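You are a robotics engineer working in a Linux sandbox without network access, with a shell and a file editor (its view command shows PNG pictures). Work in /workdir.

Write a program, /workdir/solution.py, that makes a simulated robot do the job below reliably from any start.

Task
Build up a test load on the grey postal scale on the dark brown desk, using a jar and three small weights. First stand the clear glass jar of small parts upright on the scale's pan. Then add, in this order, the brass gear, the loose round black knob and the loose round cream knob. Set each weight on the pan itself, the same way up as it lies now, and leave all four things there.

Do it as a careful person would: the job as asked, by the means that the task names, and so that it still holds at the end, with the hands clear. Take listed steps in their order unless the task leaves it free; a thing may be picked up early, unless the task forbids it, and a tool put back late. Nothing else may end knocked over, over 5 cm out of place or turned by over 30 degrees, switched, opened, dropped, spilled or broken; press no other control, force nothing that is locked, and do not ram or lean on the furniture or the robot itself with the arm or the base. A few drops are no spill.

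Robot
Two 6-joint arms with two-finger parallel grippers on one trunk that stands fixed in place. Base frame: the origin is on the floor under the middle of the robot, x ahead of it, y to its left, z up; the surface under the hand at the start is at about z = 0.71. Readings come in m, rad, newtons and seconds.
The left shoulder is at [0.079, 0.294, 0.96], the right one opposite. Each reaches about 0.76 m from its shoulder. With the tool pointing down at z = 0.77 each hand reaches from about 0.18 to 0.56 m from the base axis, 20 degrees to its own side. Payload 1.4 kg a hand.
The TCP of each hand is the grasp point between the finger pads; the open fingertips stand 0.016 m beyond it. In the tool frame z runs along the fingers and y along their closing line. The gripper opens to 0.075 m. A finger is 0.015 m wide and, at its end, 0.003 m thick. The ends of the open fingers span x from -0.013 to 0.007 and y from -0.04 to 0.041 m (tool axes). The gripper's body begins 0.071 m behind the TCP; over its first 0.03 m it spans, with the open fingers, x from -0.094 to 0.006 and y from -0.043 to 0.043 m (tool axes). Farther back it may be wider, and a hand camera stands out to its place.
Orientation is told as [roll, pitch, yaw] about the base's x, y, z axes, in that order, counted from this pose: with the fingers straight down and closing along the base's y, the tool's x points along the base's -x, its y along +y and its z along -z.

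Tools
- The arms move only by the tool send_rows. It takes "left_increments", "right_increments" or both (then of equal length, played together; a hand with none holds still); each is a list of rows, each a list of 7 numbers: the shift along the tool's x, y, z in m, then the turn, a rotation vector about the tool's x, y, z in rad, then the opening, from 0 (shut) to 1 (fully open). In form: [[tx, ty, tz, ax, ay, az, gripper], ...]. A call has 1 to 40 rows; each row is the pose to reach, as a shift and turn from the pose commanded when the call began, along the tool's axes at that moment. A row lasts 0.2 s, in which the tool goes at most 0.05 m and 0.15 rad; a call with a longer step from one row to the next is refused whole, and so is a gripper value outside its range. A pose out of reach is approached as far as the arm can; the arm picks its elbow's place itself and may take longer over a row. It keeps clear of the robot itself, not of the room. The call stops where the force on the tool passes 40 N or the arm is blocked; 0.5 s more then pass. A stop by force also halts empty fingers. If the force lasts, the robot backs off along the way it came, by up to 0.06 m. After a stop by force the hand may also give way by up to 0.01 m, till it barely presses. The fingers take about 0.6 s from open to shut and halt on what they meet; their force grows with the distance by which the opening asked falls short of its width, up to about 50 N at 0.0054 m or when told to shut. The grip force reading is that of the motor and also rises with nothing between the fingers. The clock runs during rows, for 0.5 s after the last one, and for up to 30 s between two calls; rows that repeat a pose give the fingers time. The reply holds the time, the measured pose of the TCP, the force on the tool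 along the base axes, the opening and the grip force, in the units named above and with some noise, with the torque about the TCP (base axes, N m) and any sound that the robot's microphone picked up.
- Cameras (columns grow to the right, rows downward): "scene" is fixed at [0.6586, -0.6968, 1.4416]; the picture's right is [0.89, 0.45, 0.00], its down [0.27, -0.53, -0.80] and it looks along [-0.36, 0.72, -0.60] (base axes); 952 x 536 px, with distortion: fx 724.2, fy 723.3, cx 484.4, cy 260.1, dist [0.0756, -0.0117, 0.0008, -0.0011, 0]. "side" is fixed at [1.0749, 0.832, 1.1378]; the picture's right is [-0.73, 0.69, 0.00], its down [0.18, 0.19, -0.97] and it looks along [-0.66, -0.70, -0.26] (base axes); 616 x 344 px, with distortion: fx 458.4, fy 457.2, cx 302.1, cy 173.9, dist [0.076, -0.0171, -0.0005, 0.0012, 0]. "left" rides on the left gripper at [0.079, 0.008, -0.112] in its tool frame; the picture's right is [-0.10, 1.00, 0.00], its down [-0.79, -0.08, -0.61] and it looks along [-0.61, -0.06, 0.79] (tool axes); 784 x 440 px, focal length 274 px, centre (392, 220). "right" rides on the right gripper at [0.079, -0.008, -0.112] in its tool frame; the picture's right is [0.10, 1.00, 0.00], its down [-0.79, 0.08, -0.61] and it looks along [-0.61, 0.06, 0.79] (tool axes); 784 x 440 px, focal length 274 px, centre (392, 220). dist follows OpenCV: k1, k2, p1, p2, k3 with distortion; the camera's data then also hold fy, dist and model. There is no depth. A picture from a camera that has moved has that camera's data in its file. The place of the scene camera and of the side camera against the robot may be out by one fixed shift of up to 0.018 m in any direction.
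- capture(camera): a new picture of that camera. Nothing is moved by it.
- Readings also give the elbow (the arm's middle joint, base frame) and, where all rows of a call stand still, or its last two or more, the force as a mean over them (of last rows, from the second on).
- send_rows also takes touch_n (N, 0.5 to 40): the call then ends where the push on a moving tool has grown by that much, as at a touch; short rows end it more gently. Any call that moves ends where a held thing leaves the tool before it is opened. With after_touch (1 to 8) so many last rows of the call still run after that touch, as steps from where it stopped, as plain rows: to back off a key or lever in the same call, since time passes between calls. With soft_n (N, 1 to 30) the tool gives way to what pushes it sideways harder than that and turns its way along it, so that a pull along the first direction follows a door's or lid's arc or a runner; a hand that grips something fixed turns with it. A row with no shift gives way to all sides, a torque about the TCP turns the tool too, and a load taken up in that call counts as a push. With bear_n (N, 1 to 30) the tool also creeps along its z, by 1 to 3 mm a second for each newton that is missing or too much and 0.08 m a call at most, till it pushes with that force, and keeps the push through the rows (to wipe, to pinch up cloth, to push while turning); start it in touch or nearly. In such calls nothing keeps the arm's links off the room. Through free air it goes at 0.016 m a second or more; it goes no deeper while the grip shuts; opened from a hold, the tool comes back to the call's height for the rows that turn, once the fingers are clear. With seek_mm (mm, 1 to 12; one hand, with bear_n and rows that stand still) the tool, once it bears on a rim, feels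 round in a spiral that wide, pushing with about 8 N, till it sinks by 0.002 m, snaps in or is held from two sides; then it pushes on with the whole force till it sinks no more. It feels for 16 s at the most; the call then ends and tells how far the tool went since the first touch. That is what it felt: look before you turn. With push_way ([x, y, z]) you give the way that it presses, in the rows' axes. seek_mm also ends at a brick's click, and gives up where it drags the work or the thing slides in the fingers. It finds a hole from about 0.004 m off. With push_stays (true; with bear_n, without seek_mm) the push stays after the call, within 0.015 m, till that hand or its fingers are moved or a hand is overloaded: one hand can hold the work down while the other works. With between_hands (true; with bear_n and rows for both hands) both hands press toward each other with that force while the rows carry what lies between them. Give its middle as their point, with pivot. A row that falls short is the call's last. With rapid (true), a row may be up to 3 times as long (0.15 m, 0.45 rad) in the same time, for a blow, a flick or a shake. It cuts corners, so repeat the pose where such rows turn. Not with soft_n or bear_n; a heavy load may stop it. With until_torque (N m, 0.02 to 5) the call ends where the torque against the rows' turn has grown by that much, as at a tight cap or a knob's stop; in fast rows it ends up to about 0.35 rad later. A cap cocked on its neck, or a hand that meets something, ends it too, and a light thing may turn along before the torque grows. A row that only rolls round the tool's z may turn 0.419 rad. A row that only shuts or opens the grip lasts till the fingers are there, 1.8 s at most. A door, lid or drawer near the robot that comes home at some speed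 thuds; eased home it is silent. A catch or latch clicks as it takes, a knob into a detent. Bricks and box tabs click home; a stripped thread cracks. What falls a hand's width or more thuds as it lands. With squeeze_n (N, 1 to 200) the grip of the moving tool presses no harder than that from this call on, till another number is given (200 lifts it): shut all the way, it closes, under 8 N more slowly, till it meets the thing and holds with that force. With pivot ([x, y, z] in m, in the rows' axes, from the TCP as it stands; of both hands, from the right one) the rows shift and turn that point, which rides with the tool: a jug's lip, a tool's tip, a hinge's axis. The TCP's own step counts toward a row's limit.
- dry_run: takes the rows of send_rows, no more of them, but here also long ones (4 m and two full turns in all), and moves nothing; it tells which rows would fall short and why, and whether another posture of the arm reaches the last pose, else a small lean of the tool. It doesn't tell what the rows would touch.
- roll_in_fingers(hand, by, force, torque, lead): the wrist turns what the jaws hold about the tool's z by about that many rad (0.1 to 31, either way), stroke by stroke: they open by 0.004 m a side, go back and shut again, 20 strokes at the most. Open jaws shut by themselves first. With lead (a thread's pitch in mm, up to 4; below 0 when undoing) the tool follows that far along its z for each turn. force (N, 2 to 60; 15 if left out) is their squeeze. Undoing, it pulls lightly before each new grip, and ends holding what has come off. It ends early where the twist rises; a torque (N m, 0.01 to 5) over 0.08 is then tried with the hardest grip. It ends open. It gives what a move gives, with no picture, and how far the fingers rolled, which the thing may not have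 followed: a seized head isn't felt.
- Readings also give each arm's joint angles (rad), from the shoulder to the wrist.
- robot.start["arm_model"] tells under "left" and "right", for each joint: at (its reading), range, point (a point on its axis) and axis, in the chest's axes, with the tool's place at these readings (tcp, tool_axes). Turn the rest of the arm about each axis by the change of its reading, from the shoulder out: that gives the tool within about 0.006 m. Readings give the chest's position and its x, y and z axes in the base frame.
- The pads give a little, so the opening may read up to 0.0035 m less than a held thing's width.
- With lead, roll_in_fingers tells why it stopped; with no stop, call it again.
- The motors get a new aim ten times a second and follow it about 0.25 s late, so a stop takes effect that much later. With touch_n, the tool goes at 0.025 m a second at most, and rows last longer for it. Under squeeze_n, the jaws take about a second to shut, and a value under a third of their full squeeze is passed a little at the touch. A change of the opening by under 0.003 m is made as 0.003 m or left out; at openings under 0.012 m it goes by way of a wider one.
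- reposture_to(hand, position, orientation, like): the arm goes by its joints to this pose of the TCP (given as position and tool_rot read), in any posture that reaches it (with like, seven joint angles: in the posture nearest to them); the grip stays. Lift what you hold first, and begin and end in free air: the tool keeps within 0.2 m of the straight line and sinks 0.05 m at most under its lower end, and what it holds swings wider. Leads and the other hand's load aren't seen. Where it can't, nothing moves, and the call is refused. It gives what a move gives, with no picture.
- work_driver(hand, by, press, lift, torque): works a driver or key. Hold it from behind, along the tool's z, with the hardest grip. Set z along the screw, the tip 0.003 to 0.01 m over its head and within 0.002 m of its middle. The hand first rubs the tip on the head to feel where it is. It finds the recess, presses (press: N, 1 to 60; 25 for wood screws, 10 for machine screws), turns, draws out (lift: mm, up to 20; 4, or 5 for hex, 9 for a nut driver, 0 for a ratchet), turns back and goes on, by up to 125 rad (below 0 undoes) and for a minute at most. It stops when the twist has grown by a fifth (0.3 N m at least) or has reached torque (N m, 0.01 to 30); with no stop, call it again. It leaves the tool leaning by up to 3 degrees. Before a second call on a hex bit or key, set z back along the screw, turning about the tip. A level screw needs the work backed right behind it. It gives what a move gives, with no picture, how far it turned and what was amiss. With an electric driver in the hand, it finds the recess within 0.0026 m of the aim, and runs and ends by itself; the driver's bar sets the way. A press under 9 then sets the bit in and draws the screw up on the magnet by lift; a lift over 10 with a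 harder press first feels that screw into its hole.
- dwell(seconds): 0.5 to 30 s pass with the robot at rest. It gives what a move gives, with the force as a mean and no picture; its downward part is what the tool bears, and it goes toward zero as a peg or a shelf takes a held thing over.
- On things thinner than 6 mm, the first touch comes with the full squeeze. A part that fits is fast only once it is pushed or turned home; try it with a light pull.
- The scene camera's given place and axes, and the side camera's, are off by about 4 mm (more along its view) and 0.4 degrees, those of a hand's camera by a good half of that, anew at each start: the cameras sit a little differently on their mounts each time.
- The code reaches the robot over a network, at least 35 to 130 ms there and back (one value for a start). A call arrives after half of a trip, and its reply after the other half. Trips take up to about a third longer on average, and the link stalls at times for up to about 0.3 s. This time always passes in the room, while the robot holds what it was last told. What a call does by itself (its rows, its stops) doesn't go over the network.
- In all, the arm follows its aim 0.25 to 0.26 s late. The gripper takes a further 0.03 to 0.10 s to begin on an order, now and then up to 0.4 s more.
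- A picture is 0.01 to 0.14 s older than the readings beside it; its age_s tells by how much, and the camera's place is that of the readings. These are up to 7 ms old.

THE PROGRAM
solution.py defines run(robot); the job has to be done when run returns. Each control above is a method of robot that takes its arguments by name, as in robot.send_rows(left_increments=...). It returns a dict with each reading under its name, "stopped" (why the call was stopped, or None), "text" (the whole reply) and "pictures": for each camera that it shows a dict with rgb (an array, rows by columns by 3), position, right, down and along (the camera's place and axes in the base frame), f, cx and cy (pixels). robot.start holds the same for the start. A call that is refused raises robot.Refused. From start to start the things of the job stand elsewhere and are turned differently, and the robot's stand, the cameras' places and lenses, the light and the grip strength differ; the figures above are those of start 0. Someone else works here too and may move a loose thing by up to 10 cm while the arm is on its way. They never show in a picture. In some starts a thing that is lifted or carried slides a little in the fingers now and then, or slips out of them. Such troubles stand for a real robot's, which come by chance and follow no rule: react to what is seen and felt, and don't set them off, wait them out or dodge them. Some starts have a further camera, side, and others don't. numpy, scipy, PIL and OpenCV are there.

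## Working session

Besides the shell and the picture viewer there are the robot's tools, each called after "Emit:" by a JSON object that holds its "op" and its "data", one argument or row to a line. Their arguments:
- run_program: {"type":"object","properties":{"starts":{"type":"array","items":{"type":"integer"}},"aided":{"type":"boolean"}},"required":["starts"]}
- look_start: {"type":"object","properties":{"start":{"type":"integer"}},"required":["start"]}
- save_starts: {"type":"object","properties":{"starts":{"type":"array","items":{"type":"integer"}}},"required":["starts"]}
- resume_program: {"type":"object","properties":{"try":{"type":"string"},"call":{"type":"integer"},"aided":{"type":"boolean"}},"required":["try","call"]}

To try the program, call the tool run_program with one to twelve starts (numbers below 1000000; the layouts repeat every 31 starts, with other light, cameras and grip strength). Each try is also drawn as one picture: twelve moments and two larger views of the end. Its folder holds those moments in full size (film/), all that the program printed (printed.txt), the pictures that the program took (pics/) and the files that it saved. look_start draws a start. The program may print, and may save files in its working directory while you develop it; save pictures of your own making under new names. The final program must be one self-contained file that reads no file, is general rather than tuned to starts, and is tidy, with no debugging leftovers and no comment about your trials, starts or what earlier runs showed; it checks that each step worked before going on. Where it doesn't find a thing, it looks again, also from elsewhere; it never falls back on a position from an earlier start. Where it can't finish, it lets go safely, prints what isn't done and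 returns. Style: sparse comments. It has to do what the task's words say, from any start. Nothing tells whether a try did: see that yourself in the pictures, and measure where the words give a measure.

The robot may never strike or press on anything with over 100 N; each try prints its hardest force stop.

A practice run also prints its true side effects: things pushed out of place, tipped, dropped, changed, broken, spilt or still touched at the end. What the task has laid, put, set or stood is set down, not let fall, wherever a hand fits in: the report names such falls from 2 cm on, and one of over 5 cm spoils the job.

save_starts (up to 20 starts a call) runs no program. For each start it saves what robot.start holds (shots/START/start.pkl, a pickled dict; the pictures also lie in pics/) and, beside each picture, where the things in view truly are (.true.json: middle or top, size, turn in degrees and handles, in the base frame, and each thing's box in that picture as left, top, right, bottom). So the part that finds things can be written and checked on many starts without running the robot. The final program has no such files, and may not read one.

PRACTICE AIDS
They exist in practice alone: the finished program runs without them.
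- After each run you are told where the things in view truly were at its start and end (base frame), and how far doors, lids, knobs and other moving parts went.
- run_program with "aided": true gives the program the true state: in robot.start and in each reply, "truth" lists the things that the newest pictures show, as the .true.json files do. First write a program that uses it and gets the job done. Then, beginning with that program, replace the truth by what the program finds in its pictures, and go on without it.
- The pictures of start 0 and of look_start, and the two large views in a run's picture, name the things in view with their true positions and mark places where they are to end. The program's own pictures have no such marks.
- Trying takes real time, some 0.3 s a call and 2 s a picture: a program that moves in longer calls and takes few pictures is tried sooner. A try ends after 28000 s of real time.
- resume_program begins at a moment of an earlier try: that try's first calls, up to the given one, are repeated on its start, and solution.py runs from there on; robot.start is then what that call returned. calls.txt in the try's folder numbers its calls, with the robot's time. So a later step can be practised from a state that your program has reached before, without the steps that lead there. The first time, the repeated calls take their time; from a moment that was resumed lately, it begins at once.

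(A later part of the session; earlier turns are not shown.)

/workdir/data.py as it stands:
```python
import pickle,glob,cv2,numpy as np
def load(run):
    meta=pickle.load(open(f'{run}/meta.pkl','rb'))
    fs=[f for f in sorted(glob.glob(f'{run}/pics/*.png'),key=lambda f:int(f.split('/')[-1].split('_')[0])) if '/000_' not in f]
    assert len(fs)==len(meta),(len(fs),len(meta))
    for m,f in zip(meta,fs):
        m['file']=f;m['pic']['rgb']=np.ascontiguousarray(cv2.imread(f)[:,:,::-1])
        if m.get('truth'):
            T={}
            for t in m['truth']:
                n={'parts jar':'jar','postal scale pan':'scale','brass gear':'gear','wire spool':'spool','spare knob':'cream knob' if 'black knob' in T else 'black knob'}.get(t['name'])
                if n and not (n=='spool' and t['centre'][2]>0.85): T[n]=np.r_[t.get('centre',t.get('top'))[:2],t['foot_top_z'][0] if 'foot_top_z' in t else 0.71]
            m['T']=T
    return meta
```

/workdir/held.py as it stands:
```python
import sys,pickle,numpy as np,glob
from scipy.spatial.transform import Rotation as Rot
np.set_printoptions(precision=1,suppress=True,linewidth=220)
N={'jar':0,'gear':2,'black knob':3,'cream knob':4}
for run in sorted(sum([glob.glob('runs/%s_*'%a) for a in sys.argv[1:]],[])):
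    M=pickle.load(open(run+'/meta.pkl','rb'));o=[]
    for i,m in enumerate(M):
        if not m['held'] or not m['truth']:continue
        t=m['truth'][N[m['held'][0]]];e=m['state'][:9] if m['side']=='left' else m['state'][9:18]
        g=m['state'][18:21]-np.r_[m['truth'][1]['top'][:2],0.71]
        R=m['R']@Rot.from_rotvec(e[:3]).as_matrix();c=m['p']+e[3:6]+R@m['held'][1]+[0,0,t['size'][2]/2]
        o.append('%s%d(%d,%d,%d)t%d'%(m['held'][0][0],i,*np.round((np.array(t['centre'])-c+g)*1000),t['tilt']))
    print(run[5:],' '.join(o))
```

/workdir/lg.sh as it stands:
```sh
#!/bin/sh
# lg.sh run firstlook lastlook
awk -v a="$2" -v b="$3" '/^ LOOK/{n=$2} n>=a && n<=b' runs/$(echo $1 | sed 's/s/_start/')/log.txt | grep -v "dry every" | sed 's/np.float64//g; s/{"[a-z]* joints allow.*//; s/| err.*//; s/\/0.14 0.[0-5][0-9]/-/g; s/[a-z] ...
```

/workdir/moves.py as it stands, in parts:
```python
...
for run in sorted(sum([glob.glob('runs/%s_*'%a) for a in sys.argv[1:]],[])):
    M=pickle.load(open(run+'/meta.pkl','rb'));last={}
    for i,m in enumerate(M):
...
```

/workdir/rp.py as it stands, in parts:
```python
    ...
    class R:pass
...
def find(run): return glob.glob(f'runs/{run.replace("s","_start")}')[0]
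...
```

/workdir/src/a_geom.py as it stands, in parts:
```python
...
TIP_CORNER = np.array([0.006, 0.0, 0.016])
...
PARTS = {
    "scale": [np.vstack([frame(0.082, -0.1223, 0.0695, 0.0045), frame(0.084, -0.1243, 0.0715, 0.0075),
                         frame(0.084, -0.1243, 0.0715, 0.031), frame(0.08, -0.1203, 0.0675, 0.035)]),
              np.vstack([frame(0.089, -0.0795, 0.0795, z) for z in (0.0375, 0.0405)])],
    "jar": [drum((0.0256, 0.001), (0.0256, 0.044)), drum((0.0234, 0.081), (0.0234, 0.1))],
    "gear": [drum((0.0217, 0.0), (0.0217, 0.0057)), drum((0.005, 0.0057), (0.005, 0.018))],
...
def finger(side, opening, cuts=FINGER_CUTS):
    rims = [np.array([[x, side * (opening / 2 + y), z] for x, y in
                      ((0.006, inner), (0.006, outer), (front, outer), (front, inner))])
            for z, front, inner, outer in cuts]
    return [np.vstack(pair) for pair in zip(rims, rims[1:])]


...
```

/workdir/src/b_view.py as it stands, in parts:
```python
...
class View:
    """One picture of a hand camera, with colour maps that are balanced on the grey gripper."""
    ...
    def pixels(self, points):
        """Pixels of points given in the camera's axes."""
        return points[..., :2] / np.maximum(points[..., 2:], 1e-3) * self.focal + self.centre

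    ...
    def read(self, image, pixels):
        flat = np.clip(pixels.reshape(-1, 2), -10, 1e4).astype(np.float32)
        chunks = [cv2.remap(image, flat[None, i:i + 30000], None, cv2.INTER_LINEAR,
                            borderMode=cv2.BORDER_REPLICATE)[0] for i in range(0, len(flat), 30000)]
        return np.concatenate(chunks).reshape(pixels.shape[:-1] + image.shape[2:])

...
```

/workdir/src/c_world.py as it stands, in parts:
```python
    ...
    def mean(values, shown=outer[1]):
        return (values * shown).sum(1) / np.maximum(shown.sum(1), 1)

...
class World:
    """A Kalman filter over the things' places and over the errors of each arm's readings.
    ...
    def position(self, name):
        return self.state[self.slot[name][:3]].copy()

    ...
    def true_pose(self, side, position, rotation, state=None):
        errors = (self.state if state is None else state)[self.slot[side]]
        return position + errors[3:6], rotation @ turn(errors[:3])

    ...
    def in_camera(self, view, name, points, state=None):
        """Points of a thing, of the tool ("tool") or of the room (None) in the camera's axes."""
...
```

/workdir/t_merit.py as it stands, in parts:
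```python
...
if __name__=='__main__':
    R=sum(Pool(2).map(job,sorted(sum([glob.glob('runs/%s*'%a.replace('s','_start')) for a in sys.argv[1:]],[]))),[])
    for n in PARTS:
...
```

Emit:
{"op": "run_program", "data": {
  "starts": [17,18,19,36,39,43,44,45],
  "aided": true
}}

```text
start 17: the program ran to its end; ended at 156 s after 144 calls; force stops 0; side effects: none; picture: runs/011_start17/film.png
truly, at the start (base frame, m): parts jar middle [0.444, -0.266, 0.76], turned -111.0 degrees; postal scale pan top [0.53, 0.014, 0.751], turned 0.0 degrees; brass gear middle [0.39, 0.09, 0.719], turned -144.0 degrees; spare knob middle [0.393, -0.019, 0.721], turned 110.0 degrees; spare knob middle [0.326, -0.073, 0.721], turned -137.0 degrees; postal scale middle [0.53, -0.008, 0.73], turned 0.0 degrees; wire spool middle [0.55, -0.331, 0.735], turned 0.0 degrees; desk left writing slide middle [0.534, -0.05, 0.661], slid to 0.0 (shut 0.0, open 0.3); bottle of varnish middle [0.76, -0.24, 0.917], turned -90.0 degrees; oil pen middle [0.765, -0.19, 0.942], turned -90.0 degrees; tin of flux middle [0.76, -0.125, 0.9], turned -90.0 degrees; desk left top drawer middle [0.504, -0.05, 0.557], slid to 0.0 (shut 0.0, open 0.38); bottle of ink middle [0.765, -0.055, 0.935], turned -90.0 degrees; bottle of cement middle [0.76, -0.01, 0.912], turned -90.0 degrees
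truly, at the end (base frame, m): parts jar middle [0.575, -0.017, 0.801], turned -89.0 degrees; postal scale pan top [0.53, 0.014, 0.751], turned 0.0 degrees; brass gear middle [0.544, 0.056, 0.76], turned -170.0 degrees; spare knob middle [0.478, 0.049, 0.762], turned 138.0 degrees; spare knob middle [0.478, -0.03, 0.762], turned -162.0 degrees; gooseneck lamp power switch middle [0.314, 0.624, 0.961], turned to -0.0 degrees (shut 0.0, open 18.0); gooseneck lamp middle [0.253, 0.67, 1.122], turned 0.0 degrees; desk speaker volume knob middle [0.17, 0.675, 0.962], turned to 0.0 degrees (shut 0.0, open 180.0); desk microphone middle [0.05, 0.67, 1.086], turned 30.0 degrees; desk speaker middle [0.19, 0.73, 1.03], turned -20.0 degrees; stiff coiled cable middle [0.26, 0.7, 0.825], turned 140.0 degrees; wire spool middle [0.55, -0.331, 0.735], turned 0.0 degrees; stiff coiled cable middle [0.26, 0.7, 0.803], turned 70.0 degrees; book middle [0.05, 0.4, 0.647], turned 0.0 degrees; stiff coiled cable middle [0.26, 0.7, 0.781], turned 0.0 degrees; book middle [0.03, 0.71, 0.85], turned 3.0 degrees
truly, parts that move: desk left writing slide slides from 0 (shut) to 300 (open) mm: 0 at the start, 0 to 0 on the way, 0 at the end; desk left top drawer slides from 0 (shut) to 380 (open) mm: 0 at the start, 0 to 0 on the way, 0 at the end; gooseneck lamp power switch turns from 0 (shut) to 18 (open) degrees: -0 at the start, -0 to -0 on the way, -0 at the end; desk speaker volume knob turns from 0 (shut) to 180 (open) degrees: 0 at the start, 0 to 0 on the way, 0 at the end; desk left file drawer slides from 0 (shut) to 400 (open) mm: 0 at the start, 0 to 0 on the way, 0 at the end
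The jar, the gear and both knobs stand on the pan.

start 18: the program ran to its end; ended at 153 s after 146 calls; force stops 0; side effects: none; picture: runs/011_start18/film.png
truly, at the start (base frame, m): parts jar middle [0.454, -0.443, 0.76], turned -19.0 degrees; postal scale pan top [0.53, -0.126, 0.751], turned 0.0 degrees; brass gear middle [0.469, 0.011, 0.719], turned -87.0 degrees; spare knob middle [0.384, 0.031, 0.721], turned -117.0 degrees; spare knob middle [0.3, -0.177, 0.721], turned -69.0 degrees; postal scale middle [0.53, -0.148, 0.73], turned 0.0 degrees; wire spool middle [0.55, -0.471, 0.735], turned 0.0 degrees; desk left writing slide middle [0.534, -0.05, 0.661], slid to 0.0 (shut 0.0, open 0.3); bottle of varnish middle [0.76, -0.24, 0.917], turned -90.0 degrees
truly, at the end (base frame, m): parts jar middle [0.576, -0.158, 0.801], turned 21.0 degrees; postal scale pan top [0.53, -0.126, 0.751], turned 0.0 degrees; brass gear middle [0.545, -0.089, 0.76], turned -90.0 degrees; spare knob middle [0.484, -0.079, 0.762], turned -137.0 degrees; spare knob middle [0.48, -0.167, 0.762], turned -109.0 degrees; gooseneck lamp middle [0.253, 0.67, 1.122], turned 0.0 degrees; desk microphone middle [0.05, 0.67, 1.086], turned 30.0 degrees; desk speaker middle [0.19, 0.73, 1.03], turned -20.0 degrees; wire spool middle [0.55, -0.471, 0.735], turned 0.0 degrees; postal scale middle [0.53, -0.148, 0.73], turned 0.0 degrees; book middle [0.03, 0.71, 0.85], turned 3.0 degrees
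truly, parts that move: desk left writing slide slides from 0 (shut) to 300 (open) mm: 0 at the start, 0 to 0 on the way, 0 at the end; gooseneck lamp power switch turns from 0 (shut) to 18 (open) degrees: -0 at the start, -0 to -0 on the way, -0 at the end; desk left top drawer slides from 0 (shut) to 380 (open) mm: 0 at the start, 0 to 0 on the way, 0 at the end; desk left file drawer slides from 0 (shut) to 400 (open) mm: 0 at the start, 0 to 0 on the way, 0 at the end; desk speaker volume knob turns from 0 (shut) to 180 (open) degrees: 0 at the start, 0 to 0 on the way, 0 at the end
The jar, the gear and both knobs stand on the pan.

start 19: the program ran to its end; ended at 184 s after 177 calls; force stops 0; side effects: none; picture: runs/011_start19/film.png
truly, at the start (base frame, m): parts jar middle [0.426, -0.236, 0.76], turned -6.0 degrees; postal scale pan top [0.48, 0.055, 0.751], turned 0.0 degrees; brass gear middle [0.293, 0.16, 0.719], turned 115.0 degrees; spare knob middle [0.301, -0.018, 0.721], turned 8.0 degrees; spare knob middle [0.263, -0.081, 0.721], turned 119.0 degrees; postal scale middle [0.48, 0.033, 0.73], turned 0.0 degrees; desk left writing slide middle [0.484, 0.0, 0.661], slid to 0.0 (shut 0.0, open 0.3); bottle of cement middle [0.71, 0.04, 0.912], turned -90.0 degrees; wire spool middle [0.5, -0.29, 0.735], turned 0.0 degrees; bottle of ink middle [0.715, -0.005, 0.935], turned -90.0 degrees; tin of flux middle [0.71, -0.075, 0.9], turned -90.0 degrees; oil pen middle [0.715, -0.14, 0.942], turned -90.0 degrees; bottle of varnish middle [0.71, -0.19, 0.917], turned -90.0 degrees; desk left top drawer middle [0.454, 0.0, 0.557], slid to 0.0 (shut 0.0, open 0.38)
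truly, at the end (base frame, m): parts jar middle [0.524, 0.024, 0.801], turned 19.0 degrees; postal scale pan top [0.48, 0.055, 0.751], turned 0.0 degrees; brass gear middle [0.484, 0.088, 0.76], turned 149.0 degrees; spare knob middle [0.432, 0.099, 0.762], turned 32.0 degrees; spare knob middle [0.427, 0.011, 0.762], turned 175.0 degrees; wire spool middle [0.5, -0.29, 0.735], turned 0.0 degrees; gooseneck lamp middle [0.203, 0.72, 1.122], turned 0.0 degrees; desk speaker volume knob middle [0.12, 0.725, 0.962], turned to 0.0 degrees (shut 0.0, open 180.0); book middle [0.0, 0.45, 0.671], turned 3.0 degrees; book middle [0.0, 0.45, 0.647], turned 0.0 degrees; stiff coiled cable middle [0.21, 0.75, 0.825], turned 140.0 degrees; desk microphone middle [0.0, 0.72, 1.086], turned 30.0 degrees; stiff coiled cable middle [0.21, 0.75, 0.803], turned 70.0 degrees
truly, parts that move: desk left writing slide slides from 0 (shut) to 300 (open) mm: 0 at the start, 0 to 0 on the way, 0 at the end; desk left top drawer slides from 0 (shut) to 380 (open) mm: 0 at the start, 0 to 0 on the way, 0 at the end; desk speaker volume knob turns from 0 (shut) to 180 (open) degrees: 0 at the start, 0 to 0 on the way, 0 at the end; desk left file drawer slides from 0 (shut) to 400 (open) mm: 0 at the start, 0 to 0 on the way, 0 at the end
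Setback: the gear is not in the fingers.
The jar, the gear and both knobs stand on the pan.

start 36: the program ran to its end; ended at 171 s after 154 calls; force stops 0; side effects: none; picture: runs/011_start36/film.png
truly, at the start (base frame, m): parts jar middle [0.555, -0.381, 0.76], turned -122.0 degrees; postal scale pan top [0.53, -0.122, 0.751], turned 0.0 degrees; brass gear middle [0.298, 0.117, 0.719], turned 94.0 degrees; spare knob middle [0.379, -0.174, 0.721], turned 100.0 degrees; spare knob middle [0.333, -0.281, 0.721], turned -48.0 degrees; postal scale middle [0.53, -0.144, 0.73], turned 0.0 degrees; desk left writing slide middle [0.534, 0.0, 0.661], slid to 0.0 (shut 0.0, open 0.3); wire spool middle [0.55, -0.467, 0.735], turned 0.0 degrees; seat cloth middle [0.074, -0.639, 0.554], its own corners [[0.23, -0.798, 0.554], [0.231, -0.496, 0.554], [-0.072, -0.487, 0.554], [-0.074, -0.789, 0.554]], 100% lying open; desk left top drawer middle [0.504, 0.0, 0.557], slid to 0.0 (shut 0.0, open 0.38)
truly, at the end (base frame, m): parts jar middle [0.575, -0.154, 0.801], turned -67.0 degrees; postal scale pan top [0.53, -0.122, 0.751], turned 0.0 degrees; brass gear middle [0.543, -0.083, 0.76], turned 122.0 degrees; spare knob middle [0.48, -0.075, 0.762], turned 107.0 degrees; spare knob middle [0.479, -0.164, 0.762], turned 9.0 degrees; gooseneck lamp power switch middle [0.314, 0.674, 0.961], turned to -0.0 degrees (shut 0.0, open 18.0); gooseneck lamp middle [0.253, 0.72, 1.122], turned 0.0 degrees; desk speaker volume knob middle [0.17, 0.725, 0.962], turned to 0.0 degrees (shut 0.0, open 180.0); book middle [0.05, 0.45, 0.671], turned 3.0 degrees; book middle [0.05, 0.45, 0.647], turned 0.0 degrees; wire spool middle [0.55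, -0.467, 0.735], turned 0.0 degrees; desk microphone middle [0.05, 0.72, 1.086], turned 30.0 degrees; stiff coiled cable middle [0.26, 0.75, 0.825], turned 140.0 degrees; desk speaker middle [0.19, 0.78, 1.03], turned -20.0 degrees; postal scale middle [0.53, -0.144, 0.73], turned 0.0 degrees; stiff coiled cable middle [0.26, 0.75, 0.803], turned 70.0 degrees
truly, parts that move: desk left writing slide slides from 0 (shut) to 300 (open) mm: 0 at the start, 0 to 0 on the way, 0 at the end; desk left top drawer slides from 0 (shut) to 380 (open) mm: 0 at the start, 0 to 0 on the way, 0 at the end; gooseneck lamp power switch turns from 0 (shut) to 18 (open) degrees: -0 at the start, -0 to -0 on the way, -0 at the end; desk speaker volume knob turns from 0 (shut) to 180 (open) degrees: 0 at the start, 0 to 0 on the way, 0 at the end; desk lamp power switch turns from 0 (shut) to 18 (open) degrees: -0 at the start, -0 to -0 on the way, -0 at the end; desk left file drawer slides from 0 (shut) to 400 (open) mm: 0 at the start, 0 to 0 on the way, 0 at the end
The jar, the gear and both knobs stand on the pan.

start 39: the program ran to its end; ended at 170 s after 151 calls; force stops 0; side effects: none; picture: runs/011_start39/film.png
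truly, at the start (base frame, m): parts jar middle [0.421, -0.32, 0.76], turned -29.0 degrees; postal scale pan top [0.582, -0.065, 0.751], turned 0.0 degrees; brass gear middle [0.367, 0.096, 0.719], turned -116.0 degrees; spare knob middle [0.382, 0.029, 0.721], turned 73.0 degrees; spare knob middle [0.44, -0.108, 0.721], turned -118.0 degrees; postal scale middle [0.582, -0.087, 0.73], turned 0.0 degrees; desk left writing slide middle [0.534, -0.05, 0.661], slid to 0.0 (shut 0.0, open 0.3); wire spool middle [0.602, -0.41, 0.735], turned 0.0 degrees; desk left top drawer middle [0.504, -0.05, 0.557], slid to 0.0 (shut 0.0, open 0.38); bottle of cement middle [0.76, -0.01, 0.912], turned -90.0 degrees
truly, at the end (base frame, m): parts jar middle [0.632, -0.097, 0.801], turned -7.0 degrees; postal scale pan top [0.582, -0.065, 0.751], turned 0.0 degrees; brass gear middle [0.596, -0.025, 0.76], turned -112.0 degrees; spare knob middle [0.531, -0.017, 0.762], turned 58.0 degrees; spare knob middle [0.531, -0.108, 0.762], turned -126.0 degrees; gooseneck lamp power switch middle [0.314, 0.624, 0.961], turned to -0.0 degrees (shut 0.0, open 18.0); gooseneck lamp middle [0.253, 0.67, 1.122], turned 0.0 degrees; book middle [0.05, 0.4, 0.671], turned 3.0 degrees; stiff coiled cable middle [0.26, 0.7, 0.825], turned 140.0 degrees; stiff coiled cable middle [0.26, 0.7, 0.803], turned 70.0 degrees; book middle [0.05, 0.4, 0.647], turned 0.0 degrees; stiff coiled cable middle [0.26, 0.7, 0.781], turned 0.0 degrees; wire spool middle [0.602, -0.41, 0.735], turned 0.0 degrees; book middle [0.03, 0.71, 0.85], turned 3.0 degrees
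truly, parts that move: desk left writing slide slides from 0 (shut) to 300 (open) mm: 0 at the start, 0 to 0 on the way, 0 at the end; desk left top drawer slides from 0 (shut) to 380 (open) mm: 0 at the start, 0 to 0 on the way, 0 at the end; gooseneck lamp power switch turns from 0 (shut) to 18 (open) degrees: -0 at the start, -0 to -0 on the way, -0 at the end; desk left file drawer slides from 0 (shut) to 400 (open) mm: 0 at the start, 0 to 0 on the way, 0 at the end; desk speaker volume knob turns from 0 (shut) to 180 (open) degrees: 0 at the start, 0 to 0 on the way, 0 at the end
The jar, the gear and both knobs stand on the pan.

start 43: the program ran to its end; ended at 166 s after 157 calls; force stops 0; side effects: none; picture: runs/011_start43/film.png
truly, at the start (base frame, m): parts jar middle [0.419, -0.262, 0.76], turned -31.0 degrees; postal scale pan top [0.53, 0.083, 0.751], turned 0.0 degrees; brass gear middle [0.372, 0.199, 0.719], turned 177.0 degrees; spare knob middle [0.394, 0.057, 0.721], turned 178.0 degrees; spare knob middle [0.427, -0.154, 0.721], turned 166.0 degrees; postal scale middle [0.53, 0.061, 0.73], turned 0.0 degrees; desk left writing slide middle [0.534, 0.05, 0.661], slid to 0.0 (shut 0.0, open 0.3); wire spool middle [0.55, -0.262, 0.735], turned 0.0 degrees
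truly, at the end (base frame, m): parts jar middle [0.574, 0.05, 0.801], turned -2.0 degrees; postal scale pan top [0.53, 0.083, 0.751], turned 0.0 degrees; brass gear middle [0.543, 0.124, 0.76], turned 140.0 degrees; spare knob middle [0.477, 0.118, 0.762], turned 161.0 degrees; spare knob middle [0.481, 0.041, 0.762], turned -175.0 degrees; gooseneck lamp power switch middle [0.314, 0.724, 0.961], turned to -0.0 degrees (shut 0.0, open 18.0); wire spool middle [0.55, -0.262, 0.735], turned 0.0 degrees; book middle [0.05, 0.5, 0.671], turned 3.0 degrees; book middle [0.05, 0.5, 0.647], turned 0.0 degrees; gooseneck lamp middle [0.253, 0.77, 1.122], turned 0.0 degrees
truly, parts that move: desk left writing slide slides from 0 (shut) to 300 (open) mm: 0 at the start, 0 to 0 on the way, 0 at the end; gooseneck lamp power switch turns from 0 (shut) to 18 (open) degrees: -0 at the start, -0 to -0 on the way, -0 at the end; desk left top drawer slides from 0 (shut) to 380 (open) mm: 0 at the start, 0 to 0 on the way, 0 at the end; desk left file drawer slides from 0 (shut) to 400 (open) mm: 0 at the start, 0 to 0 on the way, 0 at the end
The jar, the gear and both knobs stand on the pan.

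start 44: the program ran to its end; ended at 143 s after 143 calls; force stops 0; side effects: none; picture: runs/011_start44/film.png
truly, at the start (base frame, m): parts jar middle [0.454, -0.422, 0.76], turned 45.0 degrees; postal scale pan top [0.53, -0.167, 0.751], turned 0.0 degrees; brass gear middle [0.324, -0.058, 0.719], turned 171.0 degrees; spare knob middle [0.391, -0.111, 0.721], turned -172.0 degrees; spare knob middle [0.321, -0.289, 0.721], turned 96.0 degrees; postal scale middle [0.53, -0.189, 0.73], turned 0.0 degrees; wire spool middle [0.55, -0.512, 0.735], turned 0.0 degrees; desk left writing slide middle [0.534, 0.0, 0.661], slid to 0.0 (shut 0.0, open 0.3); desk left top drawer middle [0.504, 0.0, 0.557], slid to 0.0 (shut 0.0, open 0.38)
truly, at the end (base frame, m): parts jar middle [0.574, -0.2, 0.801], turned 118.0 degrees; postal scale pan top [0.53, -0.167, 0.751], turned 0.0 degrees; brass gear middle [0.546, -0.127, 0.76], turned 97.0 degrees; spare knob middle [0.477, -0.123, 0.762], turned -150.0 degrees; spare knob middle [0.48, -0.211, 0.762], turned 63.0 degrees; book middle [0.05, 0.45, 0.647], turned 0.0 degrees; postal scale middle [0.53, -0.189, 0.73], turned 0.0 degrees; wire spool middle [0.55, -0.512, 0.735], turned 0.0 degrees
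truly, parts that move: desk left writing slide slides from 0 (shut) to 300 (open) mm: 0 at the start, 0 to 0 on the way, 0 at the end; desk left top drawer slides from 0 (shut) to 380 (open) mm: 0 at the start, 0 to 0 on the way, 0 at the end; desk lamp power switch turns from 0 (shut) to 18 (open) degrees: -0 at the start, -0 to -0 on the way, -0 at the end; desk speaker volume knob turns from 0 (shut) to 180 (open) degrees: 0 at the start, 0 to 0 on the way, 0 at the end; gooseneck lamp power switch turns from 0 (shut) to 18 (open) degrees: -0 at the start, -0 to -0 on the way, -0 at the end; desk left file drawer slides from 0 (shut) to 400 (open) mm: 0 at the start, 0 to 0 on the way, 0 at the end
Setback: the jar has moved.
The jar, the gear and both knobs stand on the pan.

start 45: the program ran to its end; ended at 142 s after 139 calls; force stops 0; side effects: none; picture: runs/011_start45/film.png
truly, at the start (base frame, m): parts jar middle [0.43, -0.249, 0.76], turned 165.0 degrees; postal scale pan top [0.53, 0.024, 0.751], turned 0.0 degrees; brass gear middle [0.495, 0.188, 0.719], turned -76.0 degrees; spare knob middle [0.323, 0.064, 0.721], turned -81.0 degrees; spare knob middle [0.307, -0.084, 0.721], turned -102.0 degrees; postal scale middle [0.53, 0.002, 0.73], turned 0.0 degrees; wire spool middle [0.55, -0.321, 0.735], turned 0.0 degrees; desk left writing slide middle [0.534, 0.0, 0.661], slid to 0.0 (shut 0.0, open 0.3); bottle of varnish middle [0.76, -0.19, 0.917], turned -90.0 degrees; oil pen middle [0.765, -0.14, 0.942], turned -90.0 degrees; tin of flux middle [0.76, -0.075, 0.9], turned -90.0 degrees; bottle of ink middle [0.765, -0.005, 0.935], turned -90.0 degrees; desk left top drawer middle [0.504, 0.0, 0.557], slid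 to 0.0 (shut 0.0, open 0.38)
truly, at the end (base frame, m): parts jar middle [0.572, -0.007, 0.801], turned -176.0 degrees; postal scale pan top [0.53, 0.024, 0.751], turned 0.0 degrees; brass gear middle [0.543, 0.063, 0.76], turned -126.0 degrees; spare knob middle [0.48, 0.07, 0.762], turned -70.0 degrees; spare knob middle [0.48, -0.02, 0.762], turned -121.0 degrees; book middle [0.05, 0.45, 0.671], turned 3.0 degrees; wire spool middle [0.55, -0.321, 0.735], turned 0.0 degrees; book middle [0.05, 0.45, 0.647], turned 0.0 degrees; stiff coiled cable middle [0.26, 0.75, 0.825], turned 140.0 degrees; stiff coiled cable middle [0.26, 0.75, 0.803], turned 70.0 degrees
truly, parts that move: desk left writing slide slides from 0 (shut) to 300 (open) mm: 0 at the start, 0 to 0 on the way, 0 at the end; desk left top drawer slides from 0 (shut) to 380 (open) mm: 0 at the start, 0 to 0 on the way, 0 at the end; desk left file drawer slides from 0 (shut) to 400 (open) mm: 0 at the start, 0 to 0 on the way, 0 at the end; gooseneck lamp power switch turns from 0 (shut) to 18 (open) degrees: -0 at the start, -0 to -0 on the way, -0 at the end; desk speaker volume knob turns from 0 (shut) to 180 (open) degrees: 0 at the start, 0 to 0 on the way, 0 at the end
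The jar, the gear and both knobs stand on the pan.
```

```bash
cd /workdir && python3 held.py 011; ./lg.sh 011s19 15 24 260 | head -60
```

```text
011_start17 j7(1,1,0)t1 j8(0,1,0)t1 j9(2,2,2)t1 j10(-1,3,1)t1 j11(-1,2,1)t1 j12(-1,2,1)t1 g18(0,2,0)t1 g19(-1,1,1)t2 g20(0,1,0)t2 g21(0,1,0)t0 b27(0,1,1)t1 b28(0,2,1)t2 b29(0,2,0)t1 b30(0,1,1)t1 c36(1,1,1)t1 c37(1,1,5)t1 c38(-1,1,2)t0 c39(-1,0,2)t1
011_start18 j7(-3,2,-1)t1 j8(-2,2,-1)t1 j9(-1,1,0)t0 j10(1,1,0)t1 j11(1,0,-1)t1 j12(1,1,-1)t1 g18(4,3,-1)t0 g19(2,3,1)t1 g20(1,1,1)t0 g21(0,1,-2)t0 b27(4,4,-1)t0 b28(5,4,-4)t5 b29(4,2,-2)t4 b30(4,1,-2)t4 b31(4,2,-3)t4 c37(2,2,0)t0 c38(1,2,0)t4 c39(2,1,0)t5 c40(2,1,-1)t4 c41(2,1,-1)t4
011_start19 j7(6,0,1)t2 j8(3,1,0)t1 j9(2,1,2)t0 j10(1,2,2)t1 j11(1,2,0)t1 j12(1,1,1)t1 g23(2,3,-1)t1 g24(2,1,-1)t1 g25(3,-1,-2)t1 g26(3,-2,-1)t1 g27(2,-3,-1)t1 g28(2,-3,-2)t0 b36(-2,4,1)t0 b37(1,0,-3)t0 b38(2,2,0)t3 b39(5,0,-3)t3 b40(5,0,-2)t4 c46(-2,7,0)t1 c47(-7,8,1)t2 c48(-2,4,-1)t4 c49(-3,2,-1)t1 c50(-2,2,0)t1
011_start36 j7(3,-3,-1)t1 j8(0,0,0)t1 j9(0,0,0)t2 j10(1,1,0)t2 j11(1,0,0)t1 g17(-1,6,-1)t1 g18(0,3,-1)t1 g19(4,2,-3)t1 g20(0,5,-2)t0 g21(0,1,1)t1 g22(0,1,0)t0 g23(0,1,0)t1 b29(-2,2,-1)t0 b30(1,2,-1)t0 b31(0,1,0)t1 b32(1,0,-1)t1 c38(0,1,-1)t0 c39(-2,-1,0)t1 c40(0,1,0)t1 c41(0,1,0)t0 c42(0,0,0)t0
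011_start39 j7(8,-2,-1)t1 j8(3,0,0)t2 j9(3,1,-6)t0 j10(3,0,-5)t1 j11(2,1,-5)t1 j12(1,1,-5)t1 g18(1,1,-1)t0 g19(0,3,0)t1 g20(1,6,0)t0 g21(-1,9,2)t1 g22(-2,2,1)t1 g23(-1,1,1)t0 b29(1,1,-1)t0 b30(4,2,1)t1 b31(1,1,-1)t1 b32(1,1,-1)t3 c38(3,-2,-1)t0 c39(1,1,0)t1 c40(1,0,0)t1 c41(1,0,0)t1
011_start43 j7(8,0,0)t0 j8(5,1,1)t1 j9(5,2,1)t1 j10(2,1,2)t0 j11(1,1,1)t1 j12(0,2,0)t1 j13(0,2,0)t1 g19(2,3,1)t0 g20(1,5,0)t2 g21(0,4,-2)t2 g22(-1,2,1)t1 g23(-1,2,1)t0 b31(0,0,-1)t0 b32(-1,3,0)t3 b33(0,2,1)t1 b34(-1,2,1)t1 c40(0,2,0)t0 c41(1,2,0)t0 c42(-2,1,0)t0 c43(-1,0,1)t1 c44(0,1,1)t1 c45(0,0,1)t2
011_start44 j10(1,-1,1)t1 j11(0,1,0)t1 j12(0,0,0)t0 j13(1,0,0)t0 j14(0,0,1)t0 g20(0,0,-1)t1 g21(1,-1,-1)t1 g22(0,0,1)t0 g23(-1,0,-1)t1 g24(1,0,-1)t0 g25(2,1,0)t0 b31(1,-1,0)t0 b32(-1,0,0)t1 b33(-2,-1,1)t0 c39(1,1,0)t0 c40(0,0,0)t0 c41(0,0,0)t2 c42(0,0,0)t1 c43(1,0,0)t1
011_start45 j7(-2,3,1)t1 j8(-5,2,0)t2 j9(-2,1,3)t1 j10(-3,1,1)t1 j11(-2,0,-1)t1 j12(-1,-1,-1)t1 g18(2,5,-1)t1 g19(-2,3,2)t2 g20(-1,2,1)t1 g21(0,3,1)t0 b27(0,1,1)t0 b28(1,2,1)t1 b29(1,1,1)t0 b30(1,1,1)t1 c36(2,3,1)t1 c37(-1,2,1)t1 c38(0,2,2)t1 c39(1,1,-1)t1 c40(0,0,0)t1
 LOOK 15 0.5s scale/0 0.68, gear/0 0.98, cream/0 0.91, spool/0 0.98 
 est-true sc[ 1 -3 0] ja[ 2 -5 0] ge[ 0 -4 0] bl[ 2 -5 0] cr[ 2 -6 0] sp[ 4 -5 0]
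LINE_UP gear 0.0249 0.005
 t59.4 l n3 d [-3.2 7.2 51.7] p [0.2826 0.1649 0.7574] F [-2.7, 3.1, 4.0] w 0.0399 0.2 
 t60.1 l n1 d [-1.7 4.6 -0.8] p [0.2869 0.1657 0.758 ] F [-1.2, 0.8, -4.7] w 0.0399 0.0 
 LOOK 16 0.5s scale/0 0.91, gear/0 0.95, cream/0 0.98, spool/0 0.93 
 est-true sc[ 1 -3 0] ja[ 2 -5 0] ge[ 0 -5 0] bl[ 2 -5 0] cr[ 2 -6 0] sp[ 3 -4 0]
LINE_UP gear 0.0 0.004
 t61.9 l n2 d [ 1.2 -2.5 27.6] p [0.294 0.1509 0.7398] F [-0.6, 3.2, 8.9] w 0.0399 0.1 
 t62.6 l n1 d [ 3.4 -2. 3.1] p [0.295 0.1491 0.7394] F [-2.6, 3.9, 11.8] w 0.0399 0.2 
EASE left
 t63.4 l n1 d [-3.9 0.1 -5. ] p [0.2954 0.1494 0.7402] F [0.2, 1.5, -0.5] w 0.0398 0.2 
 LOOK 17 0.6s scale/0 0.83, gear/0 0.96, spool/0 0.86 
 est-true sc[ 0 -2 0] ja[ 1 -4 0] ge[-7 0 0] bl[ 1 -5 0] cr[ 2 -6 0] sp[ 3 -3 0]
 t65.7 l n3 d [0. 0. 0.] p [0.2952 0.1491 0.7402] F [0.1, 0.9, 1.4] w 0.0105 50.4 
 t66.7 l n2 d [-11.1 0.2 -14.2] p [0.2878 0.1517 0.7527] F [1.1, 1.0, -5.1] w 0.0114 0.0 
 t67.3 l n1 d [-7.9 5.4 -1.1] p [0.2894 0.1519 0.7548] F [0.4, -1.8, 0.8] w 0.0 38.5 stopped in row 1 (left hand): the held thing left the tool; the commanded pose is now the measured one {'stopped in row 1 (left hand)': 'the held thing left the tool; the comm
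 SETBACK in pick the gear is not in the fingers
WITHDRAW left
 t69.5 l n8 d [ -86.7 0. -117.2] p [0.2866 0.1527 0.8965] F [-0.1, 1.1, -4.8] w 0.0 38.4 
 t70.3 l n1 d [-4. 2.1 -2.1] p [0.2899 0.1517 0.9018] F [-0.9, 1.2, -2.5] w 0.0 38.3 
 LOOK 18 0.5s scale/0 0.92, jar/0 0.89, gear/None 0.13, black/0 0.99, cream/0 0.97, 
 est-true sc[ 0 -2 0] ja[ 1 -3 0] bl[ 1 -5 0] cr[ 2 -6 0] sp[ 4 -3 0]
 SETBACK in transfer the gear is not in the fingers
TRANSFER gear
UNSEEN {'gear'} [0.292 0.1551 0.7104]
 t73.2 l n8 d [ -12.6 -4.1 -112.7] p [0.2606 0.2006 1.0012] F [-2.5, 2.0, -4.1] w 0.004 0.0 
 LOOK 19 0.4s scale/0 0.95, jar/0 0.90, gear/None 0.98, black/0 0.99, cream/0 0.98, spool/0 0.98 
 est-true sc[ 0 -1 0] ja[ 1 -2 0] ge[-1 -4 0] bl[ 1 -5 0] cr[ 2 -6 0] sp[ 4 -3 0]
CHOOSE gear
 -> Plan(cost=(0.6003), arm='left', tilt=0.58, yaw=(-1.5642), end_yaw=(-1.0468), spot=array([0.0122, 0.0395]))
PICK gear
 t76.9 l n11 d [ 3.2 9.6 109.6] p [0.2947 0.201 0.8966] F [-3.0, -1.4, -1.1] w 0.04 0.1 
LINE_UP gear 0.0699 0.02
 t78.5 l n5 d [52.6 2.3 79.5] p [0.2998 0.1971 0.8053] F [-0.7, 0.6, 3.2] w 0.04 0.1 
 LOOK 20 0.2s scale/0 0.87, jar/0 0.74, gear/0 0.95, black/0 0.97, cream/0 0.78, 
 est-true sc[-2 0 0] ja[-1 0 0] ge[-3 -4 0] bl[ 1 -5 -1] cr[ 1 -6 0] sp[ 5 -1 0]
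LINE_UP gear 0.0249 0.005
 t80.0 l n3 d [ 4.9 -2.5 51.2] p [0.2953 0.1691 0.7601] F [0.2, 2.0, 3.8] w 0.04 0.2 
 LOOK 21 0.2s scale/0 0.90, jar/0 0.66, gear/0 0.93, black/0 0.99, cream/0 0.97, 
 est-true sc[-2 0 0] ja[-2 0 0] ge[-3 -4 0] bl[ 0 -5 -1] cr[ 1 -6 0] sp[ 4 -2 0]
LINE_UP gear 0.0 0.004
 t81.3 l n2 d [ 1.8 -3. 29.8] p [0.2928 0.1514 0.7384] F [2.6, 3.7, 4.8] w 0.04 0.2 
 t82.1 l n1 d [ 2.9 -0.6 1.8] p [0.2927 0.1514 0.7379] F [-0.8, 3.0, 9.8] w 0.04 0.1 
EASE left
 t82.9 l n1 d [-3. 0.2 -4. ] p [0.2928 0.1514 0.7386] F [0.9, 1.7, 2.7] w 0.04 0.0 
 LOOK 22 0.3s scale/0 0.79, jar/0 0.58, gear/0 0.95, black/0 0.97, cream/0 0.96, 
 est-true sc[-2 0 0] ja[-2 0 0] ge[-4 -3 1] bl[ 0 -5 -1] cr[ 1 -6 0] sp[ 4 -2 0]
 t84.7 l n3 d [0. 0. 0.] p [0.2924 0.1513 0.7387] F [0.8, 1.7, 1.7] w 0.0107 49.8 
 t85.7 l n2 d [-10.7 0.7 -14.4] p [0.2855 0.1545 0.751 ] F [1.6, 0.9, -3.0] w 0.0107 50.2 
 t86.5 l n1 d [-5.6 7.1 -2.8] p [0.29 0.1527 0.7551] F [-1.8, 1.3, -0.5] w 0.0107 49.8 
 LOOK 23 0.3s scale/0 0.88, jar/0 0.70, cream/0 1.00, spool/0 0.96 
 est-true sc[-2 0 0] ja[-2 0 0] bl[ 1 -4 -1] cr[ 1 -6 0] sp[ 4 -2 0] HELD [0.291 0.158 0.726 0.744] [-4.0545 -2.7804 1.3117]
DELIVER left
CARRY left [0.486 0.1014 0.7795] -1.0452
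 t88.7 l n6 d [ 36.6 70.4 -24.2] p [0.365 0.1911 0.7613] F [-6.0, -0.3, 1.9] w 0.0107 49.5 
 LOOK 24 0.4s scale/0 0.61, scale/0.035 0.28, jar/0 0.35, jar/0.035 0.00, black/0 0.98, cream/0 0.90, 
 est-true sc[-2 0 0] ja[-2 0 0] bl[ 1 -4 -1] cr[ 1 -6 0] sp[ 4 -2 0] HELD [0.365 0.191 0.732 0.751] [-3.3398 -0.7464 2.1574]
 t91.2 l n7 d [-19.8 74.9 0.9] p [0.441 0.1836 0.7734] F [-3.2, 1.4, -1.0] w 0.0107 50.2 
```

```bash
cd /workdir && cat > tips.py <<'E'
import sys,re
from rp import *
for run in sorted(sum([glob.glob('runs/%s*'%a.replace('s','_start')) for a in sys.argv[1:]],[])):
    M=pickle.load(open(run+'/meta.pkl','rb'));L=open(run+'/log.txt').read();o=[]
    for i,m in enumerate(M[:-1]):
        if m['held'] or not M[i+1]['held']: continue
        n=M[i+1]['held'][0];W=World();W.state=m['state'];p,R=W.true_pose(m['side'],m['p'],m['R'])
        seg=L[L.index(' LOOK %d '%(i-1)):L.index(' LOOK %d '%i)];F=[float(x) for x in re.findall(r'F \[.*?, .*?, (.*?)\]',seg)] or [0]
        if n!='jar': o.append('%s t%.2f tip %4.1f F%4.1f%s'%(n[0],M[i+1]['held'][2],1000*((p+R@TIP_CORNER)[2]-W.position(n)[2]),max(F),'*' if 'EASE' in seg else ' '))
    print(run[5:].ljust(12),' | '.join(o))
E
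python3 tips.py 009 010 011
```

```text
009_start10  g t0.58 tip  9.5 F 9.2  | b t0.46 tip  4.7 F 3.4  | c t0.70 tip  6.1 F 3.3 
009_start11  g t0.58 tip  9.2 F 6.8  | b t0.34 tip  7.5 F 3.1  | c t0.46 tip  6.7 F 3.4 
009_start12  
009_start5   g t0.70 tip 10.3 F17.6  | g t0.58 tip  5.3 F 2.3  | b t0.46 tip  6.8 F 2.9  | g t0.70 tip  8.3 F 3.1  | b t0.58 tip  7.7 F 2.7  | c t0.46 tip  6.8 F 4.7 
009_start8   g t0.70 tip 10.9 F 7.5  | b t0.46 tip  7.9 F 2.8  | c t0.46 tip  7.2 F 2.7 
009_start9   g t0.70 tip  7.6 F 4.3  | b t0.46 tip  7.0 F 4.2  | c t0.46 tip  7.2 F 3.4 
010_start12  g t0.58 tip  9.6 F 4.7  | b t0.46 tip  7.3 F 3.7  | c t0.46 tip  8.8 F 1.9 
010_start13  g t0.70 tip  8.4 F 4.2  | g t0.70 tip  8.3 F 5.4  | b t0.34 tip  8.0 F 0.8  | c t0.46 tip  6.6 F 3.9 
010_start14  g t0.58 tip  9.4 F 2.8  | b t0.34 tip  9.0 F 2.9  | c t0.46 tip  8.2 F 1.3 
010_start15  g t0.70 tip  8.7 F 2.9  | b t0.34 tip  8.9 F 2.6  | c t0.46 tip  7.2 F 2.8 
010_start16  g t0.58 tip 10.0 F 4.2  | b t0.58 tip  8.4 F 3.2  | c t0.46 tip  8.0 F 3.5 
010_start5   g t0.70 tip  9.8 F 3.0 
011_start17  g t0.58 tip  8.7 F 4.2  | b t0.46 tip  8.3 F 2.3  | c t0.46 tip  8.5 F 4.5 
011_start18  g t0.70 tip  8.5 F 2.5  | b t0.34 tip  7.2 F 2.9  | c t0.46 tip  7.1 F 4.4 
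011_start19  g t0.58 tip 11.6 F 9.8* | b t0.34 tip 10.3 F 2.9  | c t0.58 tip  7.4 F 4.4 
011_start36  g t0.70 tip  8.5 F 4.7  | b t0.34 tip  8.6 F 4.0  | c t0.46 tip  7.2 F 2.5 
011_start39  g t0.70 tip 10.4 F 4.5  | b t0.46 tip  9.5 F 2.6  | c t0.46 tip  7.5 F 2.2 
011_start43  g t0.58 tip  9.0 F 4.8  | b t0.46 tip  6.6 F 3.2  | c t0.58 tip  8.3 F 3.4 
011_start44  g t0.70 tip  9.0 F-0.4  | b t0.46 tip  8.6 F 2.5  | c t0.46 tip  6.1 F-1.4 
011_start45  g t0.58 tip  9.6 F 1.8  | b t0.34 tip  7.0 F 3.0  | c t0.58 tip  8.6 F 2.8 
```

```bash
cd /workdir && cat > zoom.py <<'E'
import sys
from rp import *
ims=[]
for a in sys.argv[1:]:
    if 's' in a: M=load(find(a));tag=a;continue
    m=M[int(a)];W=World();W.state=m['state'];v=View(m['side'],m['pic'],m['p'],m['R'],m['w'])
    c=v.pixels(W.in_camera(v,'tool',np.array([0,0,0.016]))).astype(int);k=5;x0,y0=c[0]-62,c[1]-55
    im=cv2.resize(np.clip((m['pic']['rgb'][y0:y0+100,x0:x0+124,::-1]/255.)**0.6*255,0,255).astype(np.uint8),None,fx=k,fy=k,interpolation=cv2.INTER_CUBIC)
    def dots(P,col):
        for u in v.pixels(P): cv2.circle(im,tuple(((u-[x0,y0]+.5)*k).astype(int)),1,col,-1)
    for s in(-1,1): dots(W.in_camera(v,'tool',np.vstack(finger(s,m['w']))),(255,255,0))
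    if m['held']: dots(W.in_camera(v,'tool',np.vstack(m['load'])),(0,255,0))
    else:
        for n in m['known']-{'scale'}: dots(W.in_camera(v,n,np.vstack(PARTS[n])),(0,255,0))
    cv2.putText(im,tag+' '+a+' '+str((W.state[W.slot[m['side']][6:]]*1000).round(1)),(3,15),0,0.5,(0,255,255),1);ims.append(im)
while len(ims)%3:ims.append(ims[0]*0)
cv2.imwrite('v/a.jpg',np.vstack([np.hstack(ims[i:i+3]) for i in range(0,len(ims),3)]),[cv2.IMWRITE_JPEG_QUALITY,92])
E
python3 zoom.py 011s19 22 23 28 009s8 13 011s17 17 21
```

```text
(no output)
```

View /workdir/v/a.jpg

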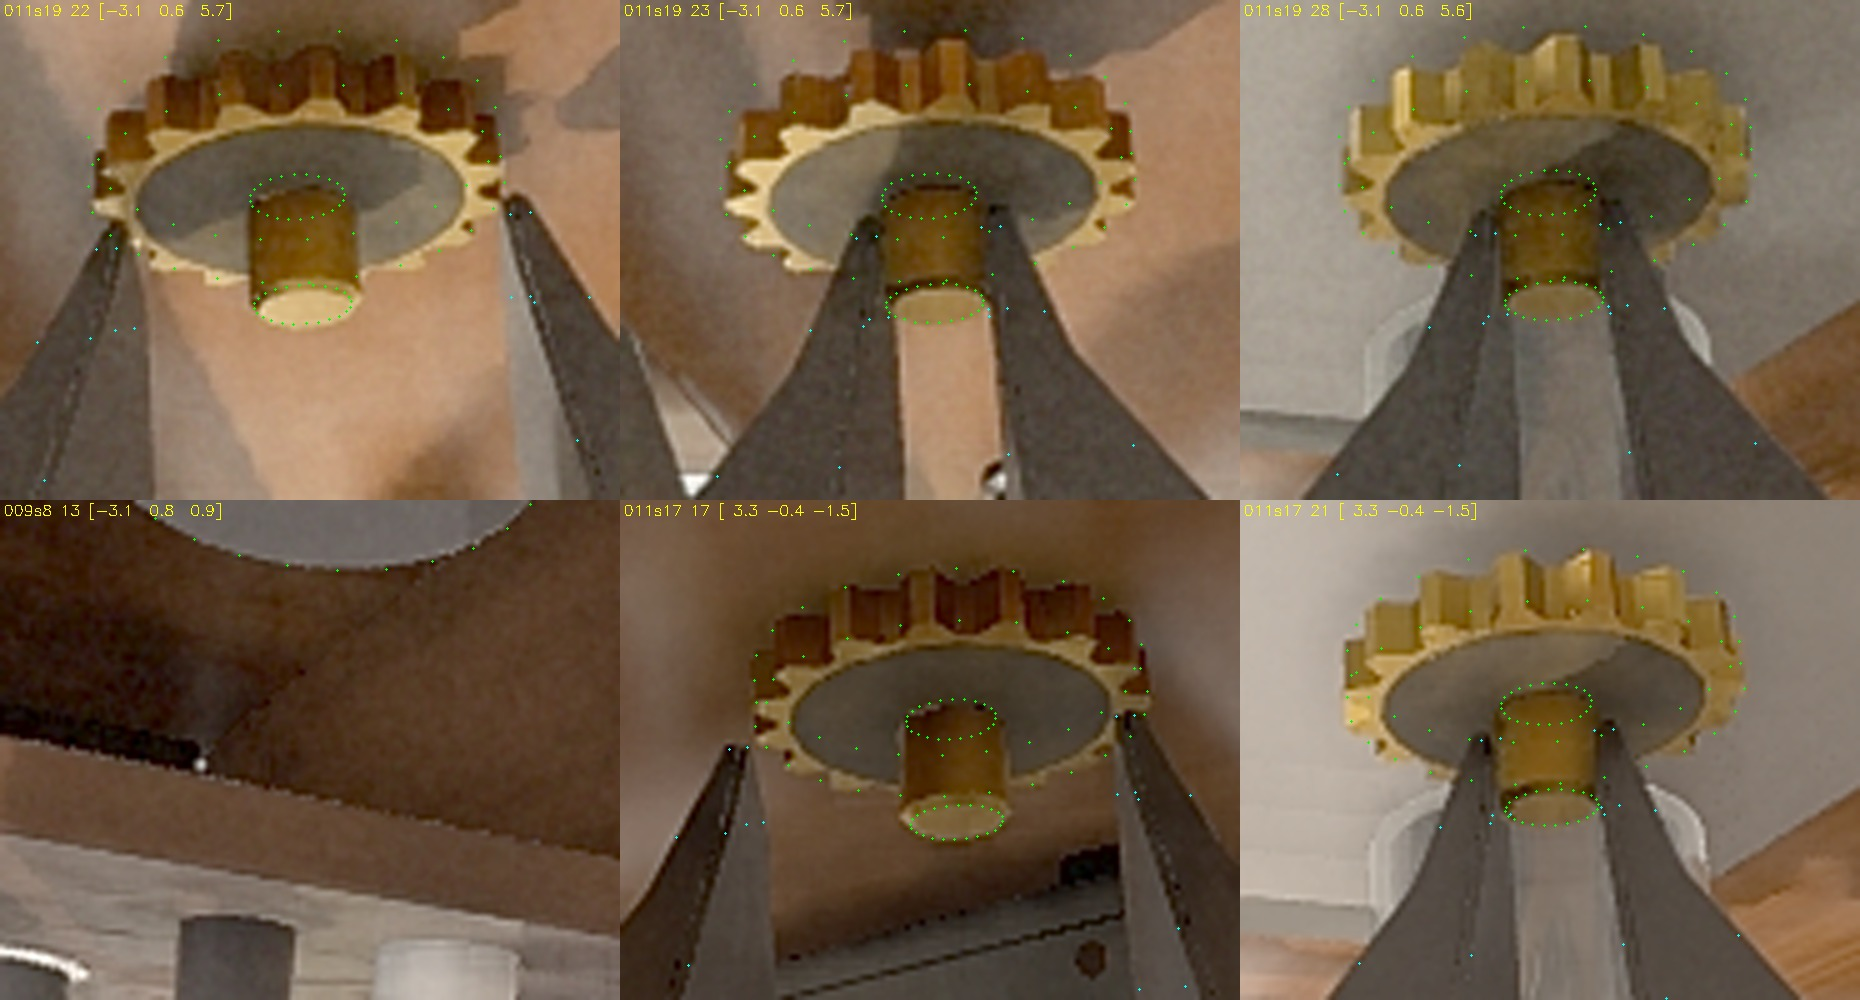

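```bash
cd /workdir && cat data.py; cat > tipz.py <<'E'
import sys
from rp import *
ims=[]
for run in sorted(sum([glob.glob('runs/%s*'%a.replace('s','_start')) for a in sys.argv[1:]],[])):
    M=load(run)
    for side in('left','right'):
        ms=[m for m in M if m['side']==side and not m['held'] and m['w']<0.006]
        W=World();W.state=M[-1]['state'];m=ms[0];v=View(side,m['pic'],m['p'],m['R'],m['w'])
        rgb=np.mean([x['pic']['rgb'] for x in ms],0)
        c=v.pixels(W.in_camera(v,'tool',np.array([0.006,0,0.016]))).astype(int);k=6;x0,y0=c[0]-19,c[1]-12
        im=cv2.resize(np.clip((rgb[y0:y0+45,x0:x0+39,::-1]/255.)**0.6*255,0,255).astype(np.uint8),None,fx=k,fy=k,interpolation=cv2.INTER_CUBIC)
        for s in(-1,1):
            for u in v.pixels(W.in_camera(v,'tool',np.vstack(finger(s,m['w'])))): cv2.circle(im,tuple(((u-[x0,y0]+.5)*k).astype(int)),1,(255,255,0),-1)
        cv2.putText(im,run[14:]+side[0]+str((W.state[W.slot[side][6:]]*1000).round(1)),(3,15),0,0.5,(0,0,0),1);ims.append(im)
while len(ims)%8:ims.append(ims[0]*0)
cv2.imwrite('v/a.jpg',np.vstack([np.hstack(ims[i:i+8]) for i in range(0,len(ims),8)]),[cv2.IMWRITE_JPEG_QUALITY,92])
E
python3 tipz.py 011 009s5 009s8 009s10 009s11
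```

```text
import pickle,glob,cv2,numpy as np
def load(run):
    meta=pickle.load(open(f'{run}/meta.pkl','rb'))
    fs=[f for f in sorted(glob.glob(f'{run}/pics/*.png'),key=lambda f:int(f.split('/')[-1].split('_')[0])) if '/000_' not in f]
    assert len(fs)==len(meta),(len(fs),len(meta))
    for m,f in zip(meta,fs):
        m['file']=f;m['pic']['rgb']=np.ascontiguousarray(cv2.imread(f)[:,:,::-1])
        if m.get('truth'):
            T={}
            for t in m['truth']:
                n={'parts jar':'jar','postal scale pan':'scale','brass gear':'gear','wire spool':'spool','spare knob':'cream knob' if 'black knob' in T else 'black knob'}.get(t['name'])
                if n and not (n=='spool' and t['centre'][2]>0.85): T[n]=np.r_[t.get('centre',t.get('top'))[:2],t['foot_top_z'][0] if 'foot_top_z' in t else 0.71]
            m['T']=T
    return meta
```

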